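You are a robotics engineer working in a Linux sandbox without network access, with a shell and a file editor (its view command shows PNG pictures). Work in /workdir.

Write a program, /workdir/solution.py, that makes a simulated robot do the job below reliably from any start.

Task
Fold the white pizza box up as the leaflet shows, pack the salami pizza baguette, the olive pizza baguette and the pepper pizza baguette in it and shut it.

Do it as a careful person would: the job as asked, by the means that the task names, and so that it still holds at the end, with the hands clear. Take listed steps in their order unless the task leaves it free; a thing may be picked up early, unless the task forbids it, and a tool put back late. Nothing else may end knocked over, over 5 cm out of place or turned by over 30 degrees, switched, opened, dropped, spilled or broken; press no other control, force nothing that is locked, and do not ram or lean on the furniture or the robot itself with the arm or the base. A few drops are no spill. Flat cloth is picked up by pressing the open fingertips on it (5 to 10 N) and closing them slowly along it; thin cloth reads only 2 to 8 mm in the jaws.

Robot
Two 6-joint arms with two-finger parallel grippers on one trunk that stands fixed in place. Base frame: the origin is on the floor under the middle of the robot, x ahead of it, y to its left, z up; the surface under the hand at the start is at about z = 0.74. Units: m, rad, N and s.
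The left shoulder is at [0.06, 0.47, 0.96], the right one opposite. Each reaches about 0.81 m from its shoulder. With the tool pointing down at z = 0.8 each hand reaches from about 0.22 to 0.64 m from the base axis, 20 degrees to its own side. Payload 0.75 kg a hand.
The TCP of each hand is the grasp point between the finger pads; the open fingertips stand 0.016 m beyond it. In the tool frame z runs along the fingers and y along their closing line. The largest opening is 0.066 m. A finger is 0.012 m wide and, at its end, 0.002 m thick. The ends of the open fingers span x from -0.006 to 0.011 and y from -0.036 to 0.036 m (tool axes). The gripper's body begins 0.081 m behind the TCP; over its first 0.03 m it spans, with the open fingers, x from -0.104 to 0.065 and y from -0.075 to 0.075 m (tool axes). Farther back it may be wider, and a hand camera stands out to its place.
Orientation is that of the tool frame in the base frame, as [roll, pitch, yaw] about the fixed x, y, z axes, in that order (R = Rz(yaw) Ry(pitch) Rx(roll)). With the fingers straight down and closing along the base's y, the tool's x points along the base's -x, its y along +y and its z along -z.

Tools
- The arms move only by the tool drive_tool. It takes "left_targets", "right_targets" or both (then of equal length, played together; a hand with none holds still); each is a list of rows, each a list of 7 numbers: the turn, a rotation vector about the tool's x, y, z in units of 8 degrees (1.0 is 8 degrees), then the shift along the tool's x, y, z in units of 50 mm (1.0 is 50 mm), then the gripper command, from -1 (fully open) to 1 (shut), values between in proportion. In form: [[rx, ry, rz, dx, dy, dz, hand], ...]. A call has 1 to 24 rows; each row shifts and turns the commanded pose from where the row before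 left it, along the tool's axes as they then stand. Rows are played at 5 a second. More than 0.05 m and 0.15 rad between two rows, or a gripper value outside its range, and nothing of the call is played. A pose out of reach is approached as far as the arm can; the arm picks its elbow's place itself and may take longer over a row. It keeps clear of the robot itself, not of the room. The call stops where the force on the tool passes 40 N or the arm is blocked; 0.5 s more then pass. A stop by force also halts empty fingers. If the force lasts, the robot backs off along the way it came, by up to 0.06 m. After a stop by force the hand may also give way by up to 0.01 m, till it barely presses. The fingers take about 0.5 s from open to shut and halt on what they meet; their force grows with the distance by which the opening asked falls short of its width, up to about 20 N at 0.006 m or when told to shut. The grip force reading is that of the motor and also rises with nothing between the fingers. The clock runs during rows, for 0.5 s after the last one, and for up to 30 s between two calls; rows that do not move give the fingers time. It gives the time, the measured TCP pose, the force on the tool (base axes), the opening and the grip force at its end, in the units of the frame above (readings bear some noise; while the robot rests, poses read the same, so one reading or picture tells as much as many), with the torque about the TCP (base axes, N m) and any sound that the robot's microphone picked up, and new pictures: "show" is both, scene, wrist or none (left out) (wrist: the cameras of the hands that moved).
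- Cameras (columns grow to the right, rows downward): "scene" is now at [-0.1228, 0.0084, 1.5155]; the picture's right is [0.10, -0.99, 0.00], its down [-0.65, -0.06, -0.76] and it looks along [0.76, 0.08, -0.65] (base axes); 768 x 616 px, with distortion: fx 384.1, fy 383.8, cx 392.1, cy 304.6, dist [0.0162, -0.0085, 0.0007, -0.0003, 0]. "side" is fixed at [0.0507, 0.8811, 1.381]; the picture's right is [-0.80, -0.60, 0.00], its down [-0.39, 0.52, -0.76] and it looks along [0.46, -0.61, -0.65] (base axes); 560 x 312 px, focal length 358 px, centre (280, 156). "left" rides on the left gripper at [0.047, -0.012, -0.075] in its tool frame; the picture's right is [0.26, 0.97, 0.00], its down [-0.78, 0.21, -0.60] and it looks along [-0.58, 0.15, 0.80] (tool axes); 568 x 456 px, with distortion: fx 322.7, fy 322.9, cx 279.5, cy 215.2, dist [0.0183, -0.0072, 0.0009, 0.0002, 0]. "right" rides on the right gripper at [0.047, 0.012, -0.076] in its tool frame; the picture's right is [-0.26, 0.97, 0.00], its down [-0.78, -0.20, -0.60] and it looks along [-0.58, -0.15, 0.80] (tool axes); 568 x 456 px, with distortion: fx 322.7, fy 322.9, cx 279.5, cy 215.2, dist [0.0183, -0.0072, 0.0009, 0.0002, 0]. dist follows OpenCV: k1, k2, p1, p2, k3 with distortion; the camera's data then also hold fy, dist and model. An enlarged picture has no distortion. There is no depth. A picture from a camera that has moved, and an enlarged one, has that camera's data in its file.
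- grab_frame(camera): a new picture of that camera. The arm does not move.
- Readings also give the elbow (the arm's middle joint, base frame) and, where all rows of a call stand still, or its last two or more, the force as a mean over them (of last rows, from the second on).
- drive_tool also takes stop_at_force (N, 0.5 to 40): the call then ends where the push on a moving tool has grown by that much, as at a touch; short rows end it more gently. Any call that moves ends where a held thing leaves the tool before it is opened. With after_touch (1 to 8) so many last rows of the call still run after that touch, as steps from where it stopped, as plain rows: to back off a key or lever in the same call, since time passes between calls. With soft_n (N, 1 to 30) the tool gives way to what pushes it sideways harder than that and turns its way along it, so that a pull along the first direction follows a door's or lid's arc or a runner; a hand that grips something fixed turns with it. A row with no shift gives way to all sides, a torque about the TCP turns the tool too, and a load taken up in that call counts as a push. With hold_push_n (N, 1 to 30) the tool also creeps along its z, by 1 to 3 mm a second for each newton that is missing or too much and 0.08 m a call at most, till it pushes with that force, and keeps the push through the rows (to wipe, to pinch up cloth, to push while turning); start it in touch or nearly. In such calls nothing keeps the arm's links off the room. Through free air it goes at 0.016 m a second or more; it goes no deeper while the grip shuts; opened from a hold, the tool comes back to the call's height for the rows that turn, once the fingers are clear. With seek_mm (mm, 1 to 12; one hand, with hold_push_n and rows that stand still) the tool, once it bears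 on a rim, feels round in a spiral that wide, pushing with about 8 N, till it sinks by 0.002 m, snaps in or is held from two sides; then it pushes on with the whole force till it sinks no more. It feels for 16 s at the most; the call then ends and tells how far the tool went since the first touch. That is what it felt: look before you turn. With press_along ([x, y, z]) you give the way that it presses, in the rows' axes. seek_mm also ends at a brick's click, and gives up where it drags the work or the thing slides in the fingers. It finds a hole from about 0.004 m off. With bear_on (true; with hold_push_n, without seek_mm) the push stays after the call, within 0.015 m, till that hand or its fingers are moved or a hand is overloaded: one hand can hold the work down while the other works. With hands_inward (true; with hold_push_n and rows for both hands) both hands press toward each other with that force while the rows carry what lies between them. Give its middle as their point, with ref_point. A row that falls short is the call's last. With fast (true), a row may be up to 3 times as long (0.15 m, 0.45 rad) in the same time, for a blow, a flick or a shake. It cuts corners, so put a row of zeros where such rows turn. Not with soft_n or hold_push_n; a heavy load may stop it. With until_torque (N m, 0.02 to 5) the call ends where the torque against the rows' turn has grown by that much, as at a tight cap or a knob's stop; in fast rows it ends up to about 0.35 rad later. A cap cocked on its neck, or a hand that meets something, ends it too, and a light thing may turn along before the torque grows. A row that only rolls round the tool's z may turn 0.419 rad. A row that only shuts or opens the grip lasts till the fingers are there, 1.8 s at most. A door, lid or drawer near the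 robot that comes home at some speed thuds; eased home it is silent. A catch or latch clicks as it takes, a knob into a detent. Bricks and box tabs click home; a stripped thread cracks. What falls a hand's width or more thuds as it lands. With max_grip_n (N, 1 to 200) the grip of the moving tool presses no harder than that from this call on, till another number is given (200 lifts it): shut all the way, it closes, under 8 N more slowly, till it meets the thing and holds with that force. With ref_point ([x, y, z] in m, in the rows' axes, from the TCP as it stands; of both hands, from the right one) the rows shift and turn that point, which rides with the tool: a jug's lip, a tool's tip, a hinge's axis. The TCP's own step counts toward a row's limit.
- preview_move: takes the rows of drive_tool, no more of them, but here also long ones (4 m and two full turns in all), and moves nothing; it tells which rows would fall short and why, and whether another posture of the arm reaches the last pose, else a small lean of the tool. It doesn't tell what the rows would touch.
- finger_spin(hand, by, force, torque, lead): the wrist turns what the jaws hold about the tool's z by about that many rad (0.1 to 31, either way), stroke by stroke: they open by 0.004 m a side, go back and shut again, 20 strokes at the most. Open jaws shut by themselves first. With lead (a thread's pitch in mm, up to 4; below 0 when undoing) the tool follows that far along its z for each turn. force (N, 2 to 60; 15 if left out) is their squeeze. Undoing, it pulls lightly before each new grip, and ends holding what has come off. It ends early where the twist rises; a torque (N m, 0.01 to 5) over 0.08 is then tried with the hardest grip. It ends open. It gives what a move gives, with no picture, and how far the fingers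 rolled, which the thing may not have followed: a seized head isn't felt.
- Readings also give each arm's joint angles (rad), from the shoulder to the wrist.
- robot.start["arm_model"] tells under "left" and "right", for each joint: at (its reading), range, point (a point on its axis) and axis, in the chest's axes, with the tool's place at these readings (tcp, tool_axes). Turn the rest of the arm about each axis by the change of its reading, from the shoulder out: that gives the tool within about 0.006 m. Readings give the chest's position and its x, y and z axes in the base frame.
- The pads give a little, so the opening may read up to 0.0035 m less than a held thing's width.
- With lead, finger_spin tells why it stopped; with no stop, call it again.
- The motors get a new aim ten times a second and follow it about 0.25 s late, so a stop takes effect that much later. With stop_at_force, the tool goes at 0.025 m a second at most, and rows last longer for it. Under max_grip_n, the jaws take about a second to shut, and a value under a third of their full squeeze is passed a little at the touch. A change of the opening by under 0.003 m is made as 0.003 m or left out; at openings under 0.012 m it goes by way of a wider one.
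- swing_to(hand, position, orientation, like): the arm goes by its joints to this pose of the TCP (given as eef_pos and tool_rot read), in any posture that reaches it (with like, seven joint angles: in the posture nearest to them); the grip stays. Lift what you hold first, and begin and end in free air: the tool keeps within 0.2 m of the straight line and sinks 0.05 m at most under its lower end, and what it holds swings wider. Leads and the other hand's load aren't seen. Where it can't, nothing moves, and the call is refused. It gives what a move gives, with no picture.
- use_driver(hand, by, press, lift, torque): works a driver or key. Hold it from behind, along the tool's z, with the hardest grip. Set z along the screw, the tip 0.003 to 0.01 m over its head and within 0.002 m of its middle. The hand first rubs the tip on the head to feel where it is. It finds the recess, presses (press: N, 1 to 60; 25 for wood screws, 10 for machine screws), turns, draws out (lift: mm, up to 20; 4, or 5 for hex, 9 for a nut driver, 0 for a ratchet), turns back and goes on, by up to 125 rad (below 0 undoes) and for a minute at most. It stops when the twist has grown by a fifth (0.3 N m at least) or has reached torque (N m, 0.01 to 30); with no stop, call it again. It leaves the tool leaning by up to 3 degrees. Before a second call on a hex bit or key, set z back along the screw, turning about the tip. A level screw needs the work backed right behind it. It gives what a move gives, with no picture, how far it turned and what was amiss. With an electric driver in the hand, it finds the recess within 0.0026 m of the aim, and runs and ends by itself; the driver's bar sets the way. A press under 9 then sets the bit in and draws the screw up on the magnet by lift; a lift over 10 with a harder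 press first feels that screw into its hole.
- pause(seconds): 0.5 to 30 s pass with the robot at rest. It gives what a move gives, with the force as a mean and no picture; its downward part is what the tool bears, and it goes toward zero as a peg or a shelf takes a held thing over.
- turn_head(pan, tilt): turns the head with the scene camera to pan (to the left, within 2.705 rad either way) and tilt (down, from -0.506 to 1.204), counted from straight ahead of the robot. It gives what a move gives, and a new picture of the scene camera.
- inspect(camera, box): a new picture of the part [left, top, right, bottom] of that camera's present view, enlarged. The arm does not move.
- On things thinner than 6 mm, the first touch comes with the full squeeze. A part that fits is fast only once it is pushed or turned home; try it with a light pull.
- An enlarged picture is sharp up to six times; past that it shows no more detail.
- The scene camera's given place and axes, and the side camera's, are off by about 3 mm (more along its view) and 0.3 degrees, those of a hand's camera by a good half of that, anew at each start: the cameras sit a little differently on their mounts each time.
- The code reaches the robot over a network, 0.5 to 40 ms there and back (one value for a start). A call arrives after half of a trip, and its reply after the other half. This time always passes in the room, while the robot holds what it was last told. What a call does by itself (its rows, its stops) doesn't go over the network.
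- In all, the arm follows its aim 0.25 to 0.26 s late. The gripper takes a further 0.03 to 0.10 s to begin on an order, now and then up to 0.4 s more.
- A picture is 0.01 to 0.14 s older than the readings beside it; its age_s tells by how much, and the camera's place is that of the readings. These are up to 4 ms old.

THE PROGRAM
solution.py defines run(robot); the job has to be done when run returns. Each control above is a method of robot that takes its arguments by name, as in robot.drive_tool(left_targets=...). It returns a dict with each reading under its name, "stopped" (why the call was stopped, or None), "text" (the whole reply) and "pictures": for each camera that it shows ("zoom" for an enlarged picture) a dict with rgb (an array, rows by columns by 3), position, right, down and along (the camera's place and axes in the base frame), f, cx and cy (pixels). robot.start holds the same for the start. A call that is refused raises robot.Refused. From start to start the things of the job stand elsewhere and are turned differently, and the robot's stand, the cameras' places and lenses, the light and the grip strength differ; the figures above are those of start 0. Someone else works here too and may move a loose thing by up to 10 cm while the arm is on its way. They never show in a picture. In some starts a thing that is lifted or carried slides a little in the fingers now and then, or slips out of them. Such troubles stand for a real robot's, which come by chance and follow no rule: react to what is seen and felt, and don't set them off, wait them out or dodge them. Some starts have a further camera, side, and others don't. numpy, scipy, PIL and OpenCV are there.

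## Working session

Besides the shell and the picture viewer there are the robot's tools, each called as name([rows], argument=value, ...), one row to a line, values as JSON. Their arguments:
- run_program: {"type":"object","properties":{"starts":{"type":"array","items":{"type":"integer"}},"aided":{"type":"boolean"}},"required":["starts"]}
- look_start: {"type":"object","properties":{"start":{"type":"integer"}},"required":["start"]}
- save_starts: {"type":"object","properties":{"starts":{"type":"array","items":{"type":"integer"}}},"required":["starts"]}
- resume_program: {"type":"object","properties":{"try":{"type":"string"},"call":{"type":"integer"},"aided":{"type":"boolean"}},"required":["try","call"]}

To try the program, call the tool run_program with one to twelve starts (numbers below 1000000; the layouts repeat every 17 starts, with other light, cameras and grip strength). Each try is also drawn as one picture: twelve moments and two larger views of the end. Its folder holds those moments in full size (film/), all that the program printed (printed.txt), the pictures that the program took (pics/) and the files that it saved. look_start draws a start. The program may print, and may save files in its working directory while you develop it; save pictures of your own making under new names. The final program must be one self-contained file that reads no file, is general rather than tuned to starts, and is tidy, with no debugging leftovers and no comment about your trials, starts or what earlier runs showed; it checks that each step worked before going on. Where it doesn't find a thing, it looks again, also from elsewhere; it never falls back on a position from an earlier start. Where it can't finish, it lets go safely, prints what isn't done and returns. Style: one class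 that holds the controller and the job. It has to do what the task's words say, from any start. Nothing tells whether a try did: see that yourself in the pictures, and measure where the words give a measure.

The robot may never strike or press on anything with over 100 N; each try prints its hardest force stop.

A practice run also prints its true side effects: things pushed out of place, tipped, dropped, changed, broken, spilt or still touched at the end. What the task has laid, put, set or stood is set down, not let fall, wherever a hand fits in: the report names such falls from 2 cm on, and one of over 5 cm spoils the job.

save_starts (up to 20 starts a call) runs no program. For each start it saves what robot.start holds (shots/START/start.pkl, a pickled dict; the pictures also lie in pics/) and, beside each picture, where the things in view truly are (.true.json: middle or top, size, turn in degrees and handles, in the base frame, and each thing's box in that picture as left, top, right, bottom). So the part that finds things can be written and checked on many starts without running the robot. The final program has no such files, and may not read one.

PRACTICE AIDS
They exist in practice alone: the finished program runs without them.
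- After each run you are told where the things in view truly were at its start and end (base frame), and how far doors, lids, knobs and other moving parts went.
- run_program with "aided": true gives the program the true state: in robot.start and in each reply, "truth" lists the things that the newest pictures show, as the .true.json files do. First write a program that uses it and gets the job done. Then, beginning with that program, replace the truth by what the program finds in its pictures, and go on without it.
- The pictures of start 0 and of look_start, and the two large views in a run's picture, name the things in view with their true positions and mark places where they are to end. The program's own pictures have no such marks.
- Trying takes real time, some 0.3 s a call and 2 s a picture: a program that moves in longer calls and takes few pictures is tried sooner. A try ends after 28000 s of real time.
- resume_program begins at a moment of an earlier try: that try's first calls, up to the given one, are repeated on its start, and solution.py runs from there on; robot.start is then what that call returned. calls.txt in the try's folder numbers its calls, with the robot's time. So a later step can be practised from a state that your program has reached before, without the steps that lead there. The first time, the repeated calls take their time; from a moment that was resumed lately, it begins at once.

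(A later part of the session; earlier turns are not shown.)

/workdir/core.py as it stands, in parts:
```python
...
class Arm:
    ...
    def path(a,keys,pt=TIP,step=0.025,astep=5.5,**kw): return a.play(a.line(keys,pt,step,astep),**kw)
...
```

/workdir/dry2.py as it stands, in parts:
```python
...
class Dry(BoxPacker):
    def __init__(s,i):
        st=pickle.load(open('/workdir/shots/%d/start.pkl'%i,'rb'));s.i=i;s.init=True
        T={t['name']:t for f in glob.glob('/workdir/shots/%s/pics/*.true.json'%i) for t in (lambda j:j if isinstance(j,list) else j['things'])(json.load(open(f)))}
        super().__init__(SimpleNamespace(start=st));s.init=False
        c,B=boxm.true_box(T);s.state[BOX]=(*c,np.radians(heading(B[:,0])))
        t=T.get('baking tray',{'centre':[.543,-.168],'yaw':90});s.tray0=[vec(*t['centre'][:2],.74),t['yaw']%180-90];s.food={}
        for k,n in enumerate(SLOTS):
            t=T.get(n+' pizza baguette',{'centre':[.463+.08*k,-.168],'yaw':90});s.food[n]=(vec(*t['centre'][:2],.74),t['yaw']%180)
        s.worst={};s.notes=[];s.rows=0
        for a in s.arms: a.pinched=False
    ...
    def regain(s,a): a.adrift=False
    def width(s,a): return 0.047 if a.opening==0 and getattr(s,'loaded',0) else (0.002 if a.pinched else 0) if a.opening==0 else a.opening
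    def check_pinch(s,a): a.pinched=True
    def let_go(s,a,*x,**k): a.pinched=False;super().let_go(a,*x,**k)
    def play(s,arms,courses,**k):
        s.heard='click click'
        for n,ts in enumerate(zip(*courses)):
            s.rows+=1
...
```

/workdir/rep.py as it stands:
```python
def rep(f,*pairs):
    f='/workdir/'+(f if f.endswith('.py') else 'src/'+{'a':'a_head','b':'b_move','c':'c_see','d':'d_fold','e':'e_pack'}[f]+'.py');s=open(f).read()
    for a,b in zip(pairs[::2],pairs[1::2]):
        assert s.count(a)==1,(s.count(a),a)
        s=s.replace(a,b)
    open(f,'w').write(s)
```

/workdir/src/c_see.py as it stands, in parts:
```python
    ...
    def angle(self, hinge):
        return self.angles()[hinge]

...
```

```bash
cd /workdir && sed -n '/def lid_place/,/def flap_grip/p' src/d_fold.py; sed -n '/def flap_grip/,$p' src/d_fold.py | head -24; python3 - <<'E'
import sys;sys.path.insert(0,'/workdir')
from rep import rep
rep('dry2.py',"    def check_pinch(s,a): a.pinched=True\n","""    def check_pinch(s,a): a.pinched=True
    def raise_side(s,side):
        s.jam=s.angle(side+' side')<24 or (side=='far' and s.angle('far side')<9);super().raise_side(side)
    def roll_wall(s,*a): super().roll_wall(*a);s.jam=False
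""","def width(s,a): return ","def width(s,a): return 0.05 if getattr(s,'jam',0) and a is s.left and 0.02<a.opening<0.055 else ")
E
time python3 dry2.py
```

```text
    def lid_place(self):
        return max(0.41, self.edge + 0.09), np.clip(0.17, self.free[0] + 0.125, self.free[1] - 0.33)

    def flap_grip(self, x, back, lid, flap):
    def flap_grip(self, x, back, lid, flap):
        return self.grip_on("flap", (x, 0.3755), -68, {"back wall": back, "lid": lid, "flap": flap})

    def raise_lid(self):
        """Slip a finger under the flap while the blank is rolled, pinch it and draw the lid up."""
        left, right = self.arms
        x, start = -0.04, self.angle("back wall")

        def under(rise, opening=0.045):
            edge = self.on_panel("flap", vec(x, 0.3995, 0), {"back wall": 0.55 * rise, "lid": 0.45 * rise, "flap": 0})
            tool = Rx(-45 - rise / 3) @ Ry(-22) @ DOWN
            return (*by_finger(1, edge[0], tool, max(opening, CARD), 0.022)[:2], opening)

        if start + self.angle("lid") < 12:
            place = self.lid_place()
            self.hold_box((place[0], np.clip(self.free[1] - 0.6, self.free[0] + 0.125, place[1])))
            beside, beneath = (by_finger(1, vec(x, *at), under(0)[1], 0.045) for at in ((0.41, 0.015), (0.381, 0.006)))
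            self.approach(left, moved(beside, (0, 0.008, 0.025)), moved(beside, (0, -0.01, 0.08)))
            held, pivot = self.hand(right), vec(0.13, 0, 0)
            rolled = [(pivot + Ry(roll) @ (held[0] - HOLD_DOWN - pivot), Ry(roll) @ held[1], 0.0)
                      for roll in range(0, 16, 3)]
            self.follow(right, rolled[1:])
            self.follow(left, [beside, beneath], stride=0.008)
            self.follow(right, rolled[-2::-1] + [held])
The box is folded, packed and shut.
The box is folded, packed and shut.
The box is folded, packed and shut.
The box is folded, packed and shut.
The box is folded, packed and shut.
The box is folded, packed and shut.
The box is folded, packed and shut.
The box is folded, packed and shut.
The box is folded, packed and shut.
The box is folded, packed and shut.
The box is folded, packed and shut.
The box is folded, packed and shut.
The box is folded, packed and shut.
The box is folded, packed and shut.
The box is folded, packed and shut.
The box is folded, packed and shut.
The box is folded, packed and shut.
L0 rows 3239 [420. 232.] [420. 190.] [430. 127.] [430. 170.] [415. 254.] tray [-114.  110.] l0 l10 l35 tray [ 114. -110.] [465. 170.] 
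   crease_wall l room 4; fold_wing l q2 2; hold_box/carry r q1 2; hold_box r q1 2; release_box r q1 2; drag r room -24; lift_off r room -4; shut_lid hands 12; push_lid hands 14
L1 rows 3097 [402. 297.] [402. 207.] [410. 192.] [410. 192.] [378. 229.] tray [-13.  20.] l0 l10 l35 tray [ 13. -20.] [418. 192.] 
   crease_wall l room 4; tip_blank r room -2; roll_wall l jump -22; fold_front_ear hands 17; fold_wing l q2 -0; lower_lid r room 9; shut_lid hands 12; push_lid hands 14
L2 rows 3130 [402. 244.] [402. 190.] [410. 139.] [410. 170.] [378. 196.] tray [-69.  60.] l35 l10 l0 tray [ 69. -60.] [418. 170.] 
   crease_wall l room 4; tip_blank r room -2; roll_wall l jump -22; fold_wing l q2 -1; drag r room 2; lift_off r room 9; lower_lid r room 9; shut_lid hands 12; push_lid hands 14
L3 rows 3177 [402. 200.] [402. 190.] [410.  65.] [410. 170.] [378. 102.] tray [-95.  20.] l35 r26 r18 tray [ 95. -20.] [418. 140.] 
   crease_wall l room 4; roll_wall l jump -22; fold_wing l q2 -1; shut_lid hands 12; push_lid hands 14
L4 rows 3152 [402. 224.] [402. 190.] [410. 119.] [410. 170.] [378. 126.] tray [-107.   10.] l10 l26 r26 tray [107. -10.] [418. 170.] 
   crease_wall l room 4; tip_blank r room -2; roll_wall l jump -22; fold_wing l q2 -1; shut_lid hands 12; push_lid hands 14
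L5 rows 3171 [402. 210.] [402. 190.] [410. 105.] [410. 170.] [378. 112.] tray [-97.  10.] l26 r26 r18 tray [ 97. -10.] [418. 170.] 
   crease_wall l room 4; tip_blank r room -2; roll_wall l jump -22; fold_wing l q2 -1; pack r q1 1; shut_lid hands 12; push_lid hands 14
L6 rows 3201 [402. 217.] [402. 190.] [410. 112.] [410. 170.] [378. 109.] tray [-47.   0.] l26 r26 r18 tray [47. -0.] [418. 170.] 
   survey/travel l q2 -0; crease_wall l room 4; tip_blank r room -2; roll_wall l jump -22; fold_wing l q2 -1; pack r q1 2; shut_lid hands 12; push_lid hands 14
L7 rows 3169 [415. 284.] [415. 194.] [425. 179.] [425. 179.] [410. 256.] tray [-84.  80.] l0 l0 l35 tray [ 84. -80.] [460. 179.] 
   crease_wall l room 4; fold_front_ear hands 15; fold_wing l q2 2; hold_box r q1 2; release_box r q1 2; drag r room -14; lift_off r room -4; lower_lid r room 9; shut_lid hands 12; push_lid hands 14
L8 rows 3199 [402. 206.] [402. 190.] [410. 101.] [410. 170.] [378. 108.] tray [-44.  10.] l26 r26 r18 tray [ 44. -10.] [418. 170.] 
   crease_wall l room 4; tip_blank r room -2; roll_wall l jump -22; raise_front/carry r jump -28; fold_wing l q2 -1; shut_lid hands 12; push_lid hands 14
L9 rows 3193 [402. 220.] [402. 190.] [410. 115.] [410. 170.] [378. 192.] tray [-67.  60.] l35 l10 l0 tray [ 67. -60.] [418. 170.] 
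   crease_wall l room 4; tip_blank r room -2; roll_wall l jump -22; fold_wing l q2 -1; shut_lid hands 12; push_lid hands 14
L10 rows 3062 [402. 334.] [402. 244.] [410. 229.] [410. 229.] [378. 246.] tray [-21.   0.] l35 l18 l10 tray [21. -0.] [418. 229.] 
   crease_wall l room 4; tip_blank r room -2; roll_wall l jump -23; fold_front_ear hands 19; fold_wing l q2 2; lower_lid r room 9; shut_lid hands 12; push_lid hands 14
L11 rows 3177 [402. 211.] [402. 190.] [410. 106.] [410. 170.] [378. 223.] tray [-82. 100.] l35 l10 l0 tray [  82. -100.] [418. 170.] 
   crease_wall l room 4; tip_blank r room -2; roll_wall l jump -22; fold_wing l q2 -1; drag r room -11; lift_off r room 9; shut_lid hands 12; push_lid hands 14
L12 rows 3152 [402.  95.] [375.  95.] [410. -70.] [410. 170.] [378. -73.] r0 r0 r0 [418.   5.] 
   crease_wall l room 4; lock_front/travel hands 19; lock_front hands 18; fold_wing l q2 -1; shut_lid hands 12; push_lid hands 14
L13 rows 3196 [420. 272.] [420. 190.] [430. 167.] [430. 170.] [415. 234.] tray [-62.  50.] l0 l10 l35 tray [ 62. -50.] [465. 170.] 
   crease_wall l room 4; fold_front_ear hands 14; fold_wing l q2 2; drag r room 9; lift_off r room 9; lower_lid r room 9; shut_lid hands 12; push_lid hands 14
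L14 rows 3035 [402. 178.] [402. 178.] [410.  13.] [410. 170.] [378.  10.] r10 r0 r10 [418.  88.] 
   crease_wall l room 4; fold_wing l q2 -1; shut_lid hands 12; push_lid hands 14
L15 rows 3160 [402. 265.] [402. 190.] [410. 160.] [410. 170.] [378. 247.] tray [-111.   70.] l0 l10 l35 tray [111. -70.] [418. 170.] 
   crease_wall l room 4; tip_blank r room -2; roll_wall l jump -22; fold_wing l q2 -1; drag r room -5; lift_off r room -4; lower_lid r room 9; shut_lid hands 12; push_lid hands 14
L16 rows 3037 [402. 200.] [402. 190.] [410.  57.] [410. 170.] [378.  54.] r26 r10 r26 [418. 132.] 
   crease_wall l room 4; roll_wall l jump -22; fold_wing l q2 -1; shut_lid hands 12; push_lid hands 14
real	0m47.637s
user	1m30.302s
sys	0m0.866s
```

```bash
cd /workdir && echo '{"until":15,"oracle":false,"misses":6,"film":["crease_wall","lock_front","shut_lid"]}' > dev.json && cat solution.py && mkdir -p src_ctx13 && cp src/*.py src_ctx13/
```

```text
import sys; sys.path.insert(0,'/workdir')
from wrap import run
```

run_program(starts=[45,47,48,49,50,51,52,54,58,59,60,61], aided=true)

```text
start 45: the program ran to its end; ended at 838 s after 343 calls; force stops 0; side effects: none; picture: runs/067_start45/film.png
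truly, at the start (base frame, m): white pizza box middle [0.463, 0.219, 0.741], turned -2.0 degrees; salami pizza baguette middle [0.573, -0.129, 0.754], turned 90.0 degrees; white pizza box inside top [0.463, 0.221, 0.743], turned -2.0 degrees; olive pizza baguette middle [0.493, -0.123, 0.754], turned 88.0 degrees; pepper pizza baguette middle [0.413, -0.117, 0.754], turned 86.0 degrees; white pizza box left side middle [0.332, 0.224, 0.741], turned to 0.0 degrees (shut 90.0, open 0.0); white pizza box left back ear middle [0.337, 0.354, 0.741], turned to 0.0 degrees (shut 90.0, open 0.0); white pizza box back wall middle [0.468, 0.35, 0.741], turned to -0.0 degrees (shut 90.0, open 0.0); baking tray middle [0.493, -0.123, 0.746], turned 88.0 degrees; white pizza box left front ear middle [0.328, 0.091, 0.741], turned to -0.0 degrees (shut 90.0, open 0.0); white pizza box inner wall middle [0.457, 0.032, 0.741], turned to 0.0 degrees (shut 90.0, open 0.0); white pizza box front wall middle [0.459, 0.088, 0.741], turned to -0.0 degrees (shut 90.0, open 0.0); white pizza box wall top middle [0.458, 0.06, 0.741], turned to -0.0 degrees (shut 90.0, open 0.0); white pizza box left lid wing middle [0.351, 0.484, 0.741], turned to 0.0 degrees (shut 90.0, open 0.0); white pizza box right side middle [0.594, 0.214, 0.741], turned to 0.0 degrees (shut 90.0, open 0.0); white pizza box lid middle [0.472, 0.476, 0.741], turned to 0.0 degrees (shut 90.0, open 0.0)
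truly, at the end (base frame, m): white pizza box middle [0.409, 0.215, 0.741], turned 0.0 degrees; salami pizza baguette middle [0.573, -0.129, 0.754], turned 90.0 degrees; white pizza box inside top [0.409, 0.217, 0.743], turned 0.0 degrees; olive pizza baguette middle [0.493, -0.123, 0.754], turned 88.0 degrees; pepper pizza baguette middle [0.413, -0.117, 0.754], turned 86.0 degrees; white pizza box lid flap middle [0.408, 0.594, 0.742], turned to 0.2 degrees (shut 90.0, open 0.0); white pizza box left lid wing middle [0.287, 0.476, 0.742], turned to 0.0 degrees (shut 90.0, open 0.0); white pizza box lid middle [0.408, 0.473, 0.742], turned to -1.4 degrees (shut 90.0, open 0.0); blue t-shirt middle [0.49, -0.395, 0.779], its own corners (two of the hem, then the upper outer ends) [[0.409, -0.39, 0.746], [0.485, -0.372, 0.745], [0.506, -0.493, 0.745], [0.429, -0.322, 0.747]], the middle of its top edge [0.582, -0.448, 0.746], 17% lying open; white pizza box left back ear middle [0.297, 0.346, 0.765], turned to -1.4 degrees (shut 90.0, open 0.0); white tub middle [0.481, -0.405, 0.777], turned -90.0 degrees; white pizza box right lid wing middle [0.53, 0.476, 0.742], turned to 1.0 degrees (shut 90.0, open 0.0); white pizza box back wall middle [0.409, 0.347, 0.742], turned to 1.1 degrees (shut 90.0, open 0.0); green shorts middle [0.477, 0.867, 0.777], its own corners (two of the hem, then the upper outer ends) [[0.425, 0.876, 0.745], [0.43, 0.759, 0.745], [0.538, 0.744, 0.747], [0.565, 0.894, 0.747]], the middle of its top edge [0.493, 0.789, 0.745], 18% lying open; red tub middle [0.476, 0.858, 0.777], turned -90.0 degrees; white pizza box right back ear middle [0.52, 0.346, 0.765], turned to -1.0 degrees (shut 90.0, open 0.0)
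truly, parts that move: white pizza box left side turns from 90 (shut) to 0 (open) degrees: 0 at the start, 0 to 134.4 on the way, 80 at the end; white pizza box left back ear turns from 90 (shut) to 0 (open) degrees: 0 at the start, -1.4 to 0.3 on the way, -1.4 at the end; white pizza box back wall turns from 90 (shut) to 0 (open) degrees: -0 at the start, -0.1 to 14.1 on the way, 1.1 at the end; white pizza box left front ear turns from 90 (shut) to 0 (open) degrees: -0 at the start, -0.7 to 0.9 on the way, -0.5 at the end; white pizza box inner wall turns from 90 (shut) to 0 (open) degrees: 0 at the start, 0 to 0 on the way, -0 at the end; white pizza box front wall turns from 90 (shut) to 0 (open) degrees: -0 at the start, -0 to 0.7 on the way, 0.2 at the end; white pizza box wall top turns from 90 (shut) to 0 (open) degrees: -0 at the start, -0 to -0 on the way, -0 at the end; white pizza box left lid wing turns from 90 (shut) to 0 (open) degrees: 0 at the start, 0 to 0.1 on the way, 0 at the end
Trying to raise the far side wall: the left hand doesn't hold the card.
Stopped: could not set the near side wall upright. Not done: set the near side wall upright, fold the ears in, lock the front wall, raise the lid, fold the near wing in, fold the far wing in, fold the flap in, let go of the box, pack the salami baguette, pack the olive baguette, pack the pepper baguette, put the tray back, shut the lid.

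start 47: the program ran to its end; ended at 513 s after 208 calls; force stops 1, the hardest at 40 N; side effects: none; picture: runs/067_start47/film.png
truly, at the start (base frame, m): white pizza box middle [0.509, 0.272, 0.741], turned 13.0 degrees; salami pizza baguette middle [0.413, -0.077, 0.754], turned -82.0 degrees; white pizza box inside top [0.509, 0.274, 0.743], turned 13.0 degrees; olive pizza baguette middle [0.493, -0.071, 0.754], turned -84.0 degrees; pepper pizza baguette middle [0.573, -0.065, 0.754], turned -86.0 degrees; white pizza box left side middle [0.381, 0.242, 0.741], turned to 0.0 degrees (shut 90.0, open 0.0); white pizza box left back ear middle [0.351, 0.369, 0.741], turned to 0.0 degrees (shut 90.0, open 0.0); white pizza box back wall middle [0.478, 0.4, 0.741], turned to -0.0 degrees (shut 90.0, open 0.0); white pizza box front wall middle [0.54, 0.145, 0.741], turned to -0.0 degrees (shut 90.0, open 0.0); white pizza box left front ear middle [0.412, 0.113, 0.741], turned to -0.0 degrees (shut 90.0, open 0.0); white pizza box wall top middle [0.546, 0.118, 0.741], turned to -0.0 degrees (shut 90.0, open 0.0); baking tray middle [0.493, -0.071, 0.746], turned -84.0 degrees; white pizza box right side middle [0.637, 0.303, 0.741], turned to 0.0 degrees (shut 90.0, open 0.0); white pizza box inner wall middle [0.552, 0.091, 0.741], turned to 0.0 degrees (shut 90.0, open 0.0); white pizza box right back ear middle [0.606, 0.43, 0.741], turned to 0.0 degrees (shut 90.0, open 0.0); white pizza box right front ear middle [0.667, 0.174, 0.741], turned to -0.0 degrees (shut 90.0, open 0.0)
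truly, at the end (base frame, m): white pizza box middle [0.355, 0.314, 0.069], turned 82.0 degrees; salami pizza baguette middle [0.413, -0.077, 0.754], turned -82.0 degrees; white pizza box inside top [0.353, 0.314, 0.07], turned 82.0 degrees; olive pizza baguette middle [0.493, -0.071, 0.754], turned -84.0 degrees; pepper pizza baguette middle [0.573, -0.065, 0.754], turned -86.0 degrees; blue t-shirt middle [0.54, -0.345, 0.779], its own corners (two of the hem, then the upper outer ends) [[0.459, -0.34, 0.746], [0.535, -0.322, 0.745], [0.556, -0.443, 0.745], [0.479, -0.272, 0.747]], the middle of its top edge [0.632, -0.398, 0.746], 17% lying open; white tub middle [0.531, -0.355, 0.777], turned -90.0 degrees
truly, parts that move: white pizza box left side turns from 90 (shut) to 0 (open) degrees: 0 at the start, 0 to 134.6 on the way, 79.3 at the end; white pizza box left back ear turns from 90 (shut) to 0 (open) degrees: 0 at the start, -0.7 to 0.5 on the way, -0.7 at the end; white pizza box back wall turns from 90 (shut) to 0 (open) degrees: -0 at the start, -0.6 to 13.6 on the way, 1.3 at the end; white pizza box front wall turns from 90 (shut) to 0 (open) degrees: -0 at the start, -0 to 0.6 on the way, 0.3 at the end; white pizza box left front ear turns from 90 (shut) to 0 (open) degrees: -0 at the start, -1.1 to 0.4 on the way, 0.3 at the end; white pizza box wall top turns from 90 (shut) to 0 (open) degrees: -0 at the start, -0 to -0 on the way, -0 at the end; white pizza box right side turns from 90 (shut) to 0 (open) degrees: 0 at the start, 0 to 134.5 on the way, 80 at the end; white pizza box inner wall turns from 90 (shut) to 0 (open) degrees: 0 at the start, 0 to 0 on the way, 0 at the end
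Trying to set the near side wall upright: the left hand doesn't hold the card.
Stopped: the box is not to be found. Not done: set the near side wall upright, fold the ears in, lock the front wall, raise the lid, fold the near wing in, fold the far wing in, fold the flap in, let go of the box, pack the salami baguette, pack the olive baguette, pack the pepper baguette, put the tray back, shut the lid.

start 48: the program ran to its end; ended at 418 s after 176 calls; force stops 2, the hardest at 46 N; side effects: pizza carton flap is still touched; picture: runs/067_start48/film.png
truly, at the start (base frame, m): white pizza box middle [0.447, 0.131, 0.741], turned -8.0 degrees; salami pizza baguette middle [0.441, -0.216, 0.754], turned -86.0 degrees; white pizza box inside top [0.448, 0.133, 0.743], turned -8.0 degrees; olive pizza baguette middle [0.521, -0.216, 0.754], turned -88.0 degrees; pepper pizza baguette middle [0.601, -0.216, 0.754], turned -90.0 degrees; white pizza box left side middle [0.318, 0.15, 0.741], turned to 0.0 degrees (shut 90.0, open 0.0); white pizza box left front ear middle [0.298, 0.019, 0.741], turned to -0.0 degrees (shut 90.0, open 0.0); white pizza box left back ear middle [0.337, 0.28, 0.741], turned to 0.0 degrees (shut 90.0, open 0.0); white pizza box front wall middle [0.428, 0.001, 0.741], turned to -0.0 degrees (shut 90.0, open 0.0); white pizza box wall top middle [0.424, -0.026, 0.741], turned to -0.0 degrees (shut 90.0, open 0.0); white pizza box back wall middle [0.467, 0.261, 0.741], turned to -0.0 degrees (shut 90.0, open 0.0); white pizza box inner wall middle [0.42, -0.053, 0.741], turned to 0.0 degrees (shut 90.0, open 0.0); white pizza box right side middle [0.577, 0.112, 0.741], turned to 0.0 degrees (shut 90.0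, open 0.0); white pizza box right front ear middle [0.557, -0.019, 0.741], turned to -0.0 degrees (shut 90.0, open 0.0); white pizza box left lid wing middle [0.366, 0.407, 0.741], turned to 0.0 degrees (shut 90.0, open 0.0); white pizza box right back ear middle [0.596, 0.241, 0.741], turned to 0.0 degrees (shut 90.0, open 0.0)
truly, at the end (base frame, m): white pizza box middle [0.502, 0.341, 0.773], turned 47.0 degrees; salami pizza baguette middle [0.441, -0.216, 0.754], turned -86.0 degrees; white pizza box inside top [0.501, 0.342, 0.775], turned 47.0 degrees; olive pizza baguette middle [0.521, -0.216, 0.754], turned -88.0 degrees; pepper pizza baguette middle [0.601, -0.216, 0.754], turned -90.0 degrees; white pizza box right lid wing middle [0.387, 0.601, 0.817], turned to 6.4 degrees (shut 90.0, open 0.0); white pizza box lid flap middle [0.221, 0.594, 0.785], turned to -2.1 degrees (shut 90.0, open 0.0); white pizza box lid middle [0.312, 0.513, 0.78], turned to 0.9 degrees (shut 90.0, open 0.0); white pizza box right back ear middle [0.476, 0.505, 0.829], turned to -0.7 degrees (shut 90.0, open 0.0); blue t-shirt middle [0.49, -0.495, 0.779], its own corners (two of the hem, then the upper outer ends) [[0.409, -0.49, 0.746], [0.485, -0.472, 0.745], [0.506, -0.593, 0.745], [0.429, -0.422, 0.747]], the middle of its top edge [0.582, -0.548, 0.746], 17% lying open; white pizza box back wall middle [0.405, 0.429, 0.775], turned to 1.5 degrees (shut 90.0, open 0.0); white tub middle [0.481, -0.505, 0.777], turned -90.0 degrees; white pizza box left lid wing middle [0.23, 0.43, 0.746], turned to 0.1 degrees (shut 90.0, open 0.0); green shorts middle [0.469, 0.807, 0.777], its own corners (two of the hem, then the upper outer ends) [[0.419, 0.822, 0.745], [0.411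, 0.704, 0.745], [0.517, 0.678, 0.747], [0.56, 0.824, 0.747]], the middle of its top edge [0.477, 0.728, 0.745], 18% lying open; red tub middle [0.468, 0.798, 0.777], turned -96.0 degrees; white pizza box left back ear middle [0.33, 0.346, 0.765], turned to 0.4 degrees (shut 90.0, open 0.0)
truly, parts that move: white pizza box left side turns from 90 (shut) to 0 (open) degrees: 0 at the start, -10 to 134.4 on the way, 79.2 at the end; white pizza box left front ear turns from 90 (shut) to 0 (open) degrees: -0 at the start, -0.7 to 1.2 on the way, 0.9 at the end; white pizza box left back ear turns from 90 (shut) to 0 (open) degrees: 0 at the start, -0.5 to 5.1 on the way, 0.4 at the end; white pizza box front wall turns from 90 (shut) to 0 (open) degrees: -0 at the start, -0 to 1.3 on the way, 0 at the end; white pizza box wall top turns from 90 (shut) to 0 (open) degrees: -0 at the start, -0 to 0.1 on the way, 0 at the end; white pizza box back wall turns from 90 (shut) to 0 (open) degrees: -0 at the start, -2.5 to 3.5 on the way, 1.5 at the end; white pizza box inner wall turns from 90 (shut) to 0 (open) degrees: 0 at the start, 0 to 0 on the way, -0 at the end; white pizza box right side turns from 90 (shut) to 0 (open) degrees: 0 at the start, 0 to 133 on the way, 71.7 at the end
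Trying to raise the near side wall: the arm was stopped: stopped in row 1 (left hand): the force on the tool passed its limit at 40 N (the readings are from after the stop); the commanded pose is now the measured one.
Trying to raise the far side wall: the arm was stopped: stopped in row 14 (left hand): the force on the tool passed its limit at 46 N (the readings are from after the stop); the commanded pose is now the measured one.
Stopped: the box is not to be found. Not done: raise the far side wall, set the near side wall upright, fold the ears in, lock the front wall, raise the lid, fold the near wing in, fold the far wing in, fold the flap in, let go of the box, pack the salami baguette, pack the olive baguette, pack the pepper baguette, put the tray back, shut the lid.

start 49: the program ran to its end; ended at 1659 s after 774 calls; force stops 0; side effects: none; picture: runs/067_start49/film.png
truly, at the start (base frame, m): white pizza box middle [0.498, 0.267, 0.741], turned -2.0 degrees; salami pizza baguette middle [0.464, -0.072, 0.754], turned -85.0 degrees; white pizza box inside top [0.499, 0.268, 0.743], turned -2.0 degrees; olive pizza baguette middle [0.544, -0.071, 0.754], turned -87.0 degrees; pepper pizza baguette middle [0.624, -0.07, 0.754], turned -89.0 degrees; white pizza box left side middle [0.367, 0.272, 0.741], turned to 0.0 degrees (shut 90.0, open 0.0); white pizza box left back ear middle [0.373, 0.403, 0.741], turned to 0.0 degrees (shut 90.0, open 0.0); white pizza box left front ear middle [0.362, 0.14, 0.741], turned to -0.0 degrees (shut 90.0, open 0.0); white pizza box back wall middle [0.504, 0.398, 0.741], turned to -0.0 degrees (shut 90.0, open 0.0); white pizza box front wall middle [0.493, 0.136, 0.741], turned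 to -0.0 degrees (shut 90.0, open 0.0); white pizza box wall top middle [0.492, 0.108, 0.741], turned to -0.0 degrees (shut 90.0, open 0.0); white pizza box inner wall middle [0.491, 0.08, 0.741], turned to 0.0 degrees (shut 90.0, open 0.0); white pizza box right side middle [0.63, 0.262, 0.741], turned to 0.0 degrees (shut 90.0, open 0.0); white pizza box left lid wing middle [0.387, 0.532, 0.741], turned to 0.0 degrees (shut 90.0, open 0.0); baking tray middle [0.544, -0.071, 0.746], turned -87.0 degrees; white pizza box right back ear middle [0.634, 0.392, 0.741], turned to 0.0 degrees (shut 90.0, open 0.0)
truly, at the end (base frame, m): white pizza box middle [0.419, 0.174, 0.741], turned 0.0 degrees; salami pizza baguette middle [0.484, 0.176, 0.753], turned -89.0 degrees; white pizza box inside top [0.419, 0.176, 0.743], turned 0.0 degrees; olive pizza baguette middle [0.43, 0.175, 0.753], turned -92.0 degrees; pepper pizza baguette middle [0.365, 0.176, 0.753], turned -89.0 degrees; blue t-shirt middle [0.49, -0.345, 0.779], its own corners (two of the hem, then the upper outer ends) [[0.409, -0.34, 0.746], [0.485, -0.322, 0.745], [0.507, -0.443, 0.745], [0.429, -0.272, 0.747]], the middle of its top edge [0.582, -0.398, 0.746], 17% lying open; white tub middle [0.481, -0.355, 0.777], turned -90.0 degrees; white pizza box left back ear middle [0.34, 0.276, 0.766], turned to 92.1 degrees (shut 90.0, open 0.0)
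truly, parts that move: white pizza box left side turns from 90 (shut) to 0 (open) degrees: 0 at the start, 0 to 134.6 on the way, 89.5 at the end; white pizza box left back ear turns from 90 (shut) to 0 (open) degrees: 0 at the start, -0.9 to 150 on the way, 92.1 at the end; white pizza box left front ear turns from 90 (shut) to 0 (open) degrees: -0 at the start, -0.9 to 155 on the way, 89.6 at the end; white pizza box back wall turns from 90 (shut) to 0 (open) degrees: -0 at the start, -0.6 to 90.5 on the way, 90.5 at the end; white pizza box front wall turns from 90 (shut) to 0 (open) degrees: -0 at the start, -0.3 to 91.6 on the way, 89.4 at the end; white pizza box wall top turns from 90 (shut) to 0 (open) degrees: -0 at the start, -0.1 to 97.4 on the way, 85.7 at the end; white pizza box inner wall turns from 90 (shut) to 0 (open) degrees: 0 at the start, 0 to 111.1 on the way, 93.4 at the end; white pizza box right side turns from 90 (shut) to 0 (open) degrees: 0 at the start, 0 to 134.3 on the way, 89.5 at the end
The box is folded, packed and shut.

start 50: the program ran to its end; ended at 856 s after 389 calls; force stops 0; side effects: beach shorts on the floor; beach basket was pushed out of place; beach shorts was pushed out of place; picture: runs/067_start50/film.png
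truly, at the start (base frame, m): white pizza box middle [0.447, 0.169, 0.741], turned -2.0 degrees; salami pizza baguette middle [0.464, -0.155, 0.754], turned -95.0 degrees; white pizza box inside top [0.447, 0.171, 0.743], turned -2.0 degrees; olive pizza baguette middle [0.543, -0.168, 0.754], turned -97.0 degrees; pepper pizza baguette middle [0.622, -0.181, 0.754], turned -99.0 degrees; white pizza box left side middle [0.316, 0.172, 0.741], turned to 0.0 degrees (shut 90.0, open 0.0); white pizza box left front ear middle [0.312, 0.04, 0.741], turned to -0.0 degrees (shut 90.0, open 0.0); white pizza box left back ear middle [0.32, 0.303, 0.741], turned to 0.0 degrees (shut 90.0, open 0.0); white pizza box front wall middle [0.443, 0.038, 0.741], turned to -0.0 degrees (shut 90.0, open 0.0); white pizza box wall top middle [0.443, 0.01, 0.741], turned to -0.0 degrees (shut 90.0, open 0.0); white pizza box back wall middle [0.451, 0.3, 0.741], turned to -0.0 degrees (shut 90.0, open 0.0); white pizza box inner wall middle [0.442, -0.018, 0.741], turned to 0.0 degrees (shut 90.0, open 0.0); white pizza box right side middle [0.578, 0.165, 0.741], turned to 0.0 degrees (shut 90.0, open 0.0); white pizza box right front ear middle [0.574, 0.033, 0.741], turned to -0.0 degrees (shut 90.0, open 0.0); white pizza box left lid wing middle [0.333, 0.433, 0.741], turned to 0.0 degrees (shut 90.0, open 0.0); baking tray middle [0.543, -0.168, 0.746], turned -97.0 degrees
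truly, at the end (base frame, m): white pizza box middle [0.411, 0.5, 0.741], turned 22.0 degrees; salami pizza baguette middle [0.464, -0.155, 0.754], turned -95.0 degrees; white pizza box inside top [0.411, 0.501, 0.743], turned 22.0 degrees; olive pizza baguette middle [0.543, -0.168, 0.754], turned -97.0 degrees; pepper pizza baguette middle [0.622, -0.181, 0.754], turned -99.0 degrees; white pizza box left back ear middle [0.294, 0.568, 0.77], turned to 83.6 degrees (shut 90.0, open 0.0); white pizza box right back ear middle [0.45, 0.629, 0.77], turned to 83.7 degrees (shut 90.0, open 0.0); white pizza box back wall middle [0.363, 0.622, 0.742], turned to 0.6 degrees (shut 90.0, open 0.0); white pizza box left side middle [0.308, 0.459, 0.766], turned to 80.3 degrees (shut 90.0, open 0.0); white pizza box lid middle [0.317, 0.739, 0.742], turned to -0.8 degrees (shut 90.0, open 0.0); white pizza box left lid wing middle [0.203, 0.698, 0.742], turned to 0.2 degrees (shut 90.0, open 0.0); blue t-shirt middle [0.49, -0.445, 0.779], its own corners (two of the hem, then the upper outer ends) [[0.409, -0.44, 0.746], [0.485, -0.422, 0.745], [0.506, -0.543, 0.745], [0.429, -0.372, 0.747]], the middle of its top edge [0.582, -0.498, 0.746], 17% lying open; white pizza box right side middle [0.514, 0.54, 0.766], turned to 80.3 degrees (shut 90.0, open 0.0); white pizza box inner wall middle [0.454, 0.391, 0.796], turned to 69.9 degrees (shut 90.0, open 0.0); white tub middle [0.481, -0.455, 0.777], turned -90.0 degrees; white pizza box left front ear middle [0.373, 0.373, 0.771], turned to 88.1 degrees (shut 90.0, open 0.0)
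truly, parts that move: white pizza box left side turns from 90 (shut) to 0 (open) degrees: 0 at the start, 0 to 134.5 on the way, 80.3 at the end; white pizza box left front ear turns from 90 (shut) to 0 (open) degrees: -0 at the start, -0.9 to 154.9 on the way, 88.1 at the end; white pizza box left back ear turns from 90 (shut) to 0 (open) degrees: 0 at the start, -0.9 to 149.7 on the way, 83.6 at the end; white pizza box front wall turns from 90 (shut) to 0 (open) degrees: -0 at the start, -0.4 to 91.6 on the way, 50.1 at the end; white pizza box wall top turns from 90 (shut) to 0 (open) degrees: -0 at the start, -0.2 to 60.4 on the way, 33.9 at the end; white pizza box back wall turns from 90 (shut) to 0 (open) degrees: -0 at the start, -0.5 to 13.7 on the way, 0.6 at the end; white pizza box inner wall turns from 90 (shut) to 0 (open) degrees: 0 at the start, 0 to 121 on the way, 69.9 at the end; white pizza box right side turns from 90 (shut) to 0 (open) degrees: 0 at the start, 0 to 134.6 on the way, 80.3 at the end
Trying to lock the front wall: the arm was stopped: stopped in row 16 (left hand): the held thing left the tool; the commanded pose is now the measured one.
Stopped: the box is not to be found. Not done: lock the front wall, raise the lid, fold the near wing in, fold the far wing in, fold the flap in, let go of the box, pack the salami baguette, pack the olive baguette, pack the pepper baguette, put the tray back, shut the lid.

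start 51: the program ran to its end; ended at 461 s after 191 calls; force stops 0; side effects: pizza carton is still touched; pizza carton left dust is still touched; picture: runs/067_start51/film.png
truly, at the start (base frame, m): white pizza box middle [0.511, 0.233, 0.741], turned 8.0 degrees; salami pizza baguette middle [0.472, -0.099, 0.754], turned -87.0 degrees; white pizza box inside top [0.51, 0.234, 0.743], turned 8.0 degrees; olive pizza baguette middle [0.552, -0.1, 0.754], turned -89.0 degrees; pepper pizza baguette middle [0.632, -0.102, 0.754], turned -91.0 degrees; white pizza box left side middle [0.381, 0.215, 0.741], turned to 0.0 degrees (shut 90.0, open 0.0); white pizza box left back ear middle [0.363, 0.344, 0.741], turned to 0.0 degrees (shut 90.0, open 0.0); white pizza box left front ear middle [0.399, 0.083, 0.741], turned to -0.0 degrees (shut 90.0, open 0.0); baking tray middle [0.552, -0.1, 0.746], turned -89.0 degrees; white pizza box back wall middle [0.493, 0.363, 0.741], turned to -0.0 degrees (shut 90.0, open 0.0); white pizza box front wall middle [0.529, 0.103, 0.741], turned to -0.0 degrees (shut 90.0, open 0.0); white pizza box inner wall middle [0.536, 0.048, 0.741], turned to 0.0 degrees (shut 90.0, open 0.0); white pizza box wall top middle [0.532, 0.075, 0.741], turned to -0.0 degrees (shut 90.0, open 0.0); white pizza box left lid wing middle [0.355, 0.474, 0.741], turned to 0.0 degrees (shut 90.0, open 0.0); white pizza box right side middle [0.641, 0.251, 0.741], turned to 0.0 degrees (shut 90.0, open 0.0); white pizza box lid middle [0.475, 0.487, 0.741], turned to 0.0 degrees (shut 90.0, open 0.0)
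truly, at the end (base frame, m): white pizza box middle [0.274, 0.642, 1.113], turned 146.0 degrees; salami pizza baguette middle [0.472, -0.099, 0.754], turned -87.0 degrees; white pizza box inside top [0.273, 0.64, 1.113], turned 146.0 degrees; olive pizza baguette middle [0.552, -0.1, 0.754], turned -89.0 degrees; pepper pizza baguette middle [0.632, -0.102, 0.754], turned -91.0 degrees; white pizza box left side middle [0.333, 0.59, 1.031], turned to 78.9 degrees (shut 90.0, open 0.0); white pizza box left back ear middle [0.23, 0.515, 1.003], turned to -0.8 degrees (shut 90.0, open 0.0); white pizza box left front ear middle [0.438, 0.666, 1.059], turned to 0.9 degrees (shut 90.0, open 0.0); white pizza box back wall middle [0.168, 0.582, 1.078], turned to -40.4 degrees (shut 90.0, open 0.0); white pizza box front wall middle [0.378, 0.717, 1.14], turned to 0.1 degrees (shut 90.0, open 0.0); white pizza box right side middle [0.236, 0.656, 1.216], turned to 86.3 degrees (shut 90.0, open 0.0); white pizza box wall top middle [0.4, 0.733, 1.146], turned to 0.1 degrees (shut 90.0, open 0.0); white pizza box inner wall middle [0.421, 0.749, 1.152], turned to 0.0 degrees (shut 90.0, open 0.0); white pizza box right back ear middle [0.131, 0.583, 1.192], turned to -9.1 degrees (shut 90.0, open 0.0); white pizza box right front ear middle [0.339, 0.733, 1.247], turned to -8.6 degrees (shut 90.0, open 0.0); white pizza box lid middle [0.061, 0.604, 1.015], turned to -8.5 degrees (shut 90.0, open 0.0)
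truly, parts that move: white pizza box left side turns from 90 (shut) to 0 (open) degrees: 0 at the start, 0 to 134.7 on the way, 78.9 at the end; white pizza box left back ear turns from 90 (shut) to 0 (open) degrees: 0 at the start, -0.9 to 0.5 on the way, -0.8 at the end; white pizza box left front ear turns from 90 (shut) to 0 (open) degrees: -0 at the start, -0.9 to 1.4 on the way, 0.9 at the end; white pizza box back wall turns from 90 (shut) to 0 (open) degrees: -0 at the start, -40.5 to 12.9 on the way, -40.4 at the end; white pizza box front wall turns from 90 (shut) to 0 (open) degrees: -0 at the start, -0.1 to 0.6 on the way, 0.1 at the end; white pizza box inner wall turns from 90 (shut) to 0 (open) degrees: 0 at the start, 0 to 0.1 on the way, 0 at the end; white pizza box wall top turns from 90 (shut) to 0 (open) degrees: -0 at the start, -0 to 0.1 on the way, 0.1 at the end; white pizza box left lid wing turns from 90 (shut) to 0 (open) degrees: 0 at the start, 0 to 0 on the way, 0 at the end
Trying to set the near side wall upright: the left hand doesn't hold the card.
Stopped: the box is not to be found. Not done: set the near side wall upright, fold the ears in, lock the front wall, raise the lid, fold the near wing in, fold the far wing in, fold the flap in, let go of the box, pack the salami baguette, pack the olive baguette, pack the pepper baguette, put the tray back, shut the lid.

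start 52: the program ran to its end; ended at 1733 s after 794 calls; force stops 0; side effects: none; picture: runs/067_start52/film.png
truly, at the start (base frame, m): white pizza box middle [0.499, 0.319, 0.741], turned 11.0 degrees; salami pizza baguette middle [0.351, -0.03, 0.754], turned -88.0 degrees; white pizza box inside top [0.499, 0.32, 0.743], turned 11.0 degrees; olive pizza baguette middle [0.431, -0.033, 0.754], turned -90.0 degrees; pepper pizza baguette middle [0.511, -0.035, 0.754], turned -92.0 degrees; white pizza box left side middle [0.37, 0.294, 0.741], turned to 0.0 degrees (shut 90.0, open 0.0); baking tray middle [0.431, -0.033, 0.746], turned -90.0 degrees; white pizza box left back ear middle [0.346, 0.422, 0.741], turned to 0.0 degrees (shut 90.0, open 0.0); white pizza box back wall middle [0.474, 0.447, 0.741], turned to -0.0 degrees (shut 90.0, open 0.0); white pizza box left front ear middle [0.396, 0.164, 0.741], turned to -0.0 degrees (shut 90.0, open 0.0); white pizza box left lid wing middle [0.33, 0.551, 0.741], turned to 0.0 degrees (shut 90.0, open 0.0); white pizza box front wall middle [0.524, 0.19, 0.741], turned to -0.0 degrees (shut 90.0, open 0.0); white pizza box wall top middle [0.529, 0.162, 0.741], turned to -0.0 degrees (shut 90.0, open 0.0); white pizza box lid middle [0.45, 0.571, 0.741], turned to 0.0 degrees (shut 90.0, open 0.0); white pizza box inner wall middle [0.535, 0.135, 0.741], turned to 0.0 degrees (shut 90.0, open 0.0); white pizza box right side middle [0.628, 0.343, 0.741], turned to 0.0 degrees (shut 90.0, open 0.0)
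truly, at the end (base frame, m): white pizza box middle [0.412, 0.205, 0.741], turned 0.0 degrees; salami pizza baguette middle [0.478, 0.2, 0.753], turned -91.0 degrees; white pizza box inside top [0.412, 0.206, 0.743], turned 0.0 degrees; olive pizza baguette middle [0.422, 0.2, 0.753], turned -93.0 degrees; pepper pizza baguette middle [0.358, 0.209, 0.753], turned -87.0 degrees; white pizza box left back ear middle [0.333, 0.308, 0.766], turned to 91.0 degrees (shut 90.0, open 0.0); white pizza box back wall middle [0.413, 0.312, 0.766], turned to 88.6 degrees (shut 90.0, open 0.0)
truly, parts that move: white pizza box left side turns from 90 (shut) to 0 (open) degrees: 0 at the start, 0 to 134.6 on the way, 89.3 at the end; white pizza box left back ear turns from 90 (shut) to 0 (open) degrees: 0 at the start, -1.9 to 150.3 on the way, 91 at the end; white pizza box back wall turns from 90 (shut) to 0 (open) degrees: -0 at the start, -0.4 to 90.5 on the way, 88.6 at the end; white pizza box left front ear turns from 90 (shut) to 0 (open) degrees: -0 at the start, -1 to 155.8 on the way, 89.6 at the end; white pizza box left lid wing turns from 90 (shut) to 0 (open) degrees: 0 at the start, 0 to 145.7 on the way, 87.8 at the end; white pizza box front wall turns from 90 (shut) to 0 (open) degrees: -0 at the start, -0.2 to 91.3 on the way, 89.5 at the end; white pizza box wall top turns from 90 (shut) to 0 (open) degrees: -0 at the start, -0.2 to 93.5 on the way, 79.7 at the end; white pizza box lid turns from 90 (shut) to 0 (open) degrees: 0 at the start, -2.9 to 92.2 on the way, 92.2 at the end
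The box is folded, packed and shut.

start 54: the program ran to its end; ended at 714 s after 292 calls; force stops 0; side effects: none; picture: runs/067_start54/film.png
truly, at the start (base frame, m): white pizza box middle [0.459, 0.186, 0.741], turned -13.0 degrees; salami pizza baguette middle [0.436, -0.161, 0.754], turned -95.0 degrees; white pizza box inside top [0.459, 0.187, 0.743], turned -13.0 degrees; olive pizza baguette middle [0.515, -0.174, 0.754], turned -97.0 degrees; pepper pizza baguette middle [0.594, -0.187, 0.754], turned -99.0 degrees; white pizza box left front ear middle [0.302, 0.085, 0.741], turned to -0.0 degrees (shut 90.0, open 0.0); white pizza box left side middle [0.331, 0.214, 0.741], turned to 0.0 degrees (shut 90.0, open 0.0); white pizza box front wall middle [0.43, 0.058, 0.741], turned to -0.0 degrees (shut 90.0, open 0.0); white pizza box wall top middle [0.424, 0.03, 0.741], turned to -0.0 degrees (shut 90.0, open 0.0); white pizza box inner wall middle [0.418, 0.004, 0.741], turned to 0.0 degrees (shut 90.0, open 0.0); white pizza box left back ear middle [0.36, 0.342, 0.741], turned to 0.0 degrees (shut 90.0, open 0.0); white pizza box right front ear middle [0.558, 0.028, 0.741], turned to -0.0 degrees (shut 90.0, open 0.0); white pizza box back wall middle [0.488, 0.314, 0.741], turned to -0.0 degrees (shut 90.0, open 0.0); white pizza box right side middle [0.587, 0.157, 0.741], turned to 0.0 degrees (shut 90.0, open 0.0); white pizza box right back ear middle [0.615, 0.285, 0.741], turned to 0.0 degrees (shut 90.0, open 0.0); baking tray middle [0.515, -0.174, 0.746], turned -97.0 degrees
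truly, at the end (base frame, m): white pizza box middle [0.405, 0.199, 0.741], turned 0.0 degrees; salami pizza baguette middle [0.436, -0.161, 0.754], turned -95.0 degrees; white pizza box inside top [0.405, 0.201, 0.743], turned 0.0 degrees; olive pizza baguette middle [0.515, -0.174, 0.754], turned -97.0 degrees; pepper pizza baguette middle [0.594, -0.187, 0.754], turned -99.0 degrees; white pizza box lid flap middle [0.406, 0.578, 0.741], turned to 0.1 degrees (shut 90.0, open 0.0); white pizza box left lid wing middle [0.284, 0.46, 0.742], turned to 0.1 degrees (shut 90.0, open 0.0); white pizza box lid middle [0.405, 0.456, 0.742], turned to -0.6 degrees (shut 90.0, open 0.0); blue t-shirt middle [0.49, -0.445, 0.779], its own corners (two of the hem, then the upper outer ends) [[0.409, -0.44, 0.746], [0.485, -0.422, 0.745], [0.506, -0.543, 0.745], [0.429, -0.372, 0.747]], the middle of its top edge [0.582, -0.498, 0.746], 17% lying open; white tub middle [0.481, -0.455, 0.777], turned -90.0 degrees; green shorts middle [0.477, 0.817, 0.777], its own corners (two of the hem, then the upper outer ends) [[0.425, 0.826, 0.745], [0.43, 0.709, 0.745], [0.538, 0.694, 0.747], [0.565, 0.844, 0.747]], the middle of its top edge [0.493, 0.739, 0.745], 18% lying open; red tub middle [0.476, 0.808, 0.777], turned -90.0 degrees; white pizza box left back ear middle [0.294, 0.33, 0.766], turned to -1.0 degrees (shut 90.0, open 0.0); white pizza box right lid wing middle [0.527, 0.459, 0.742], turned to 1.1 degrees (shut 90.0, open 0.0); white pizza box back wall middle [0.405, 0.33, 0.742], turned to 0.5 degrees (shut 90.0, open 0.0)
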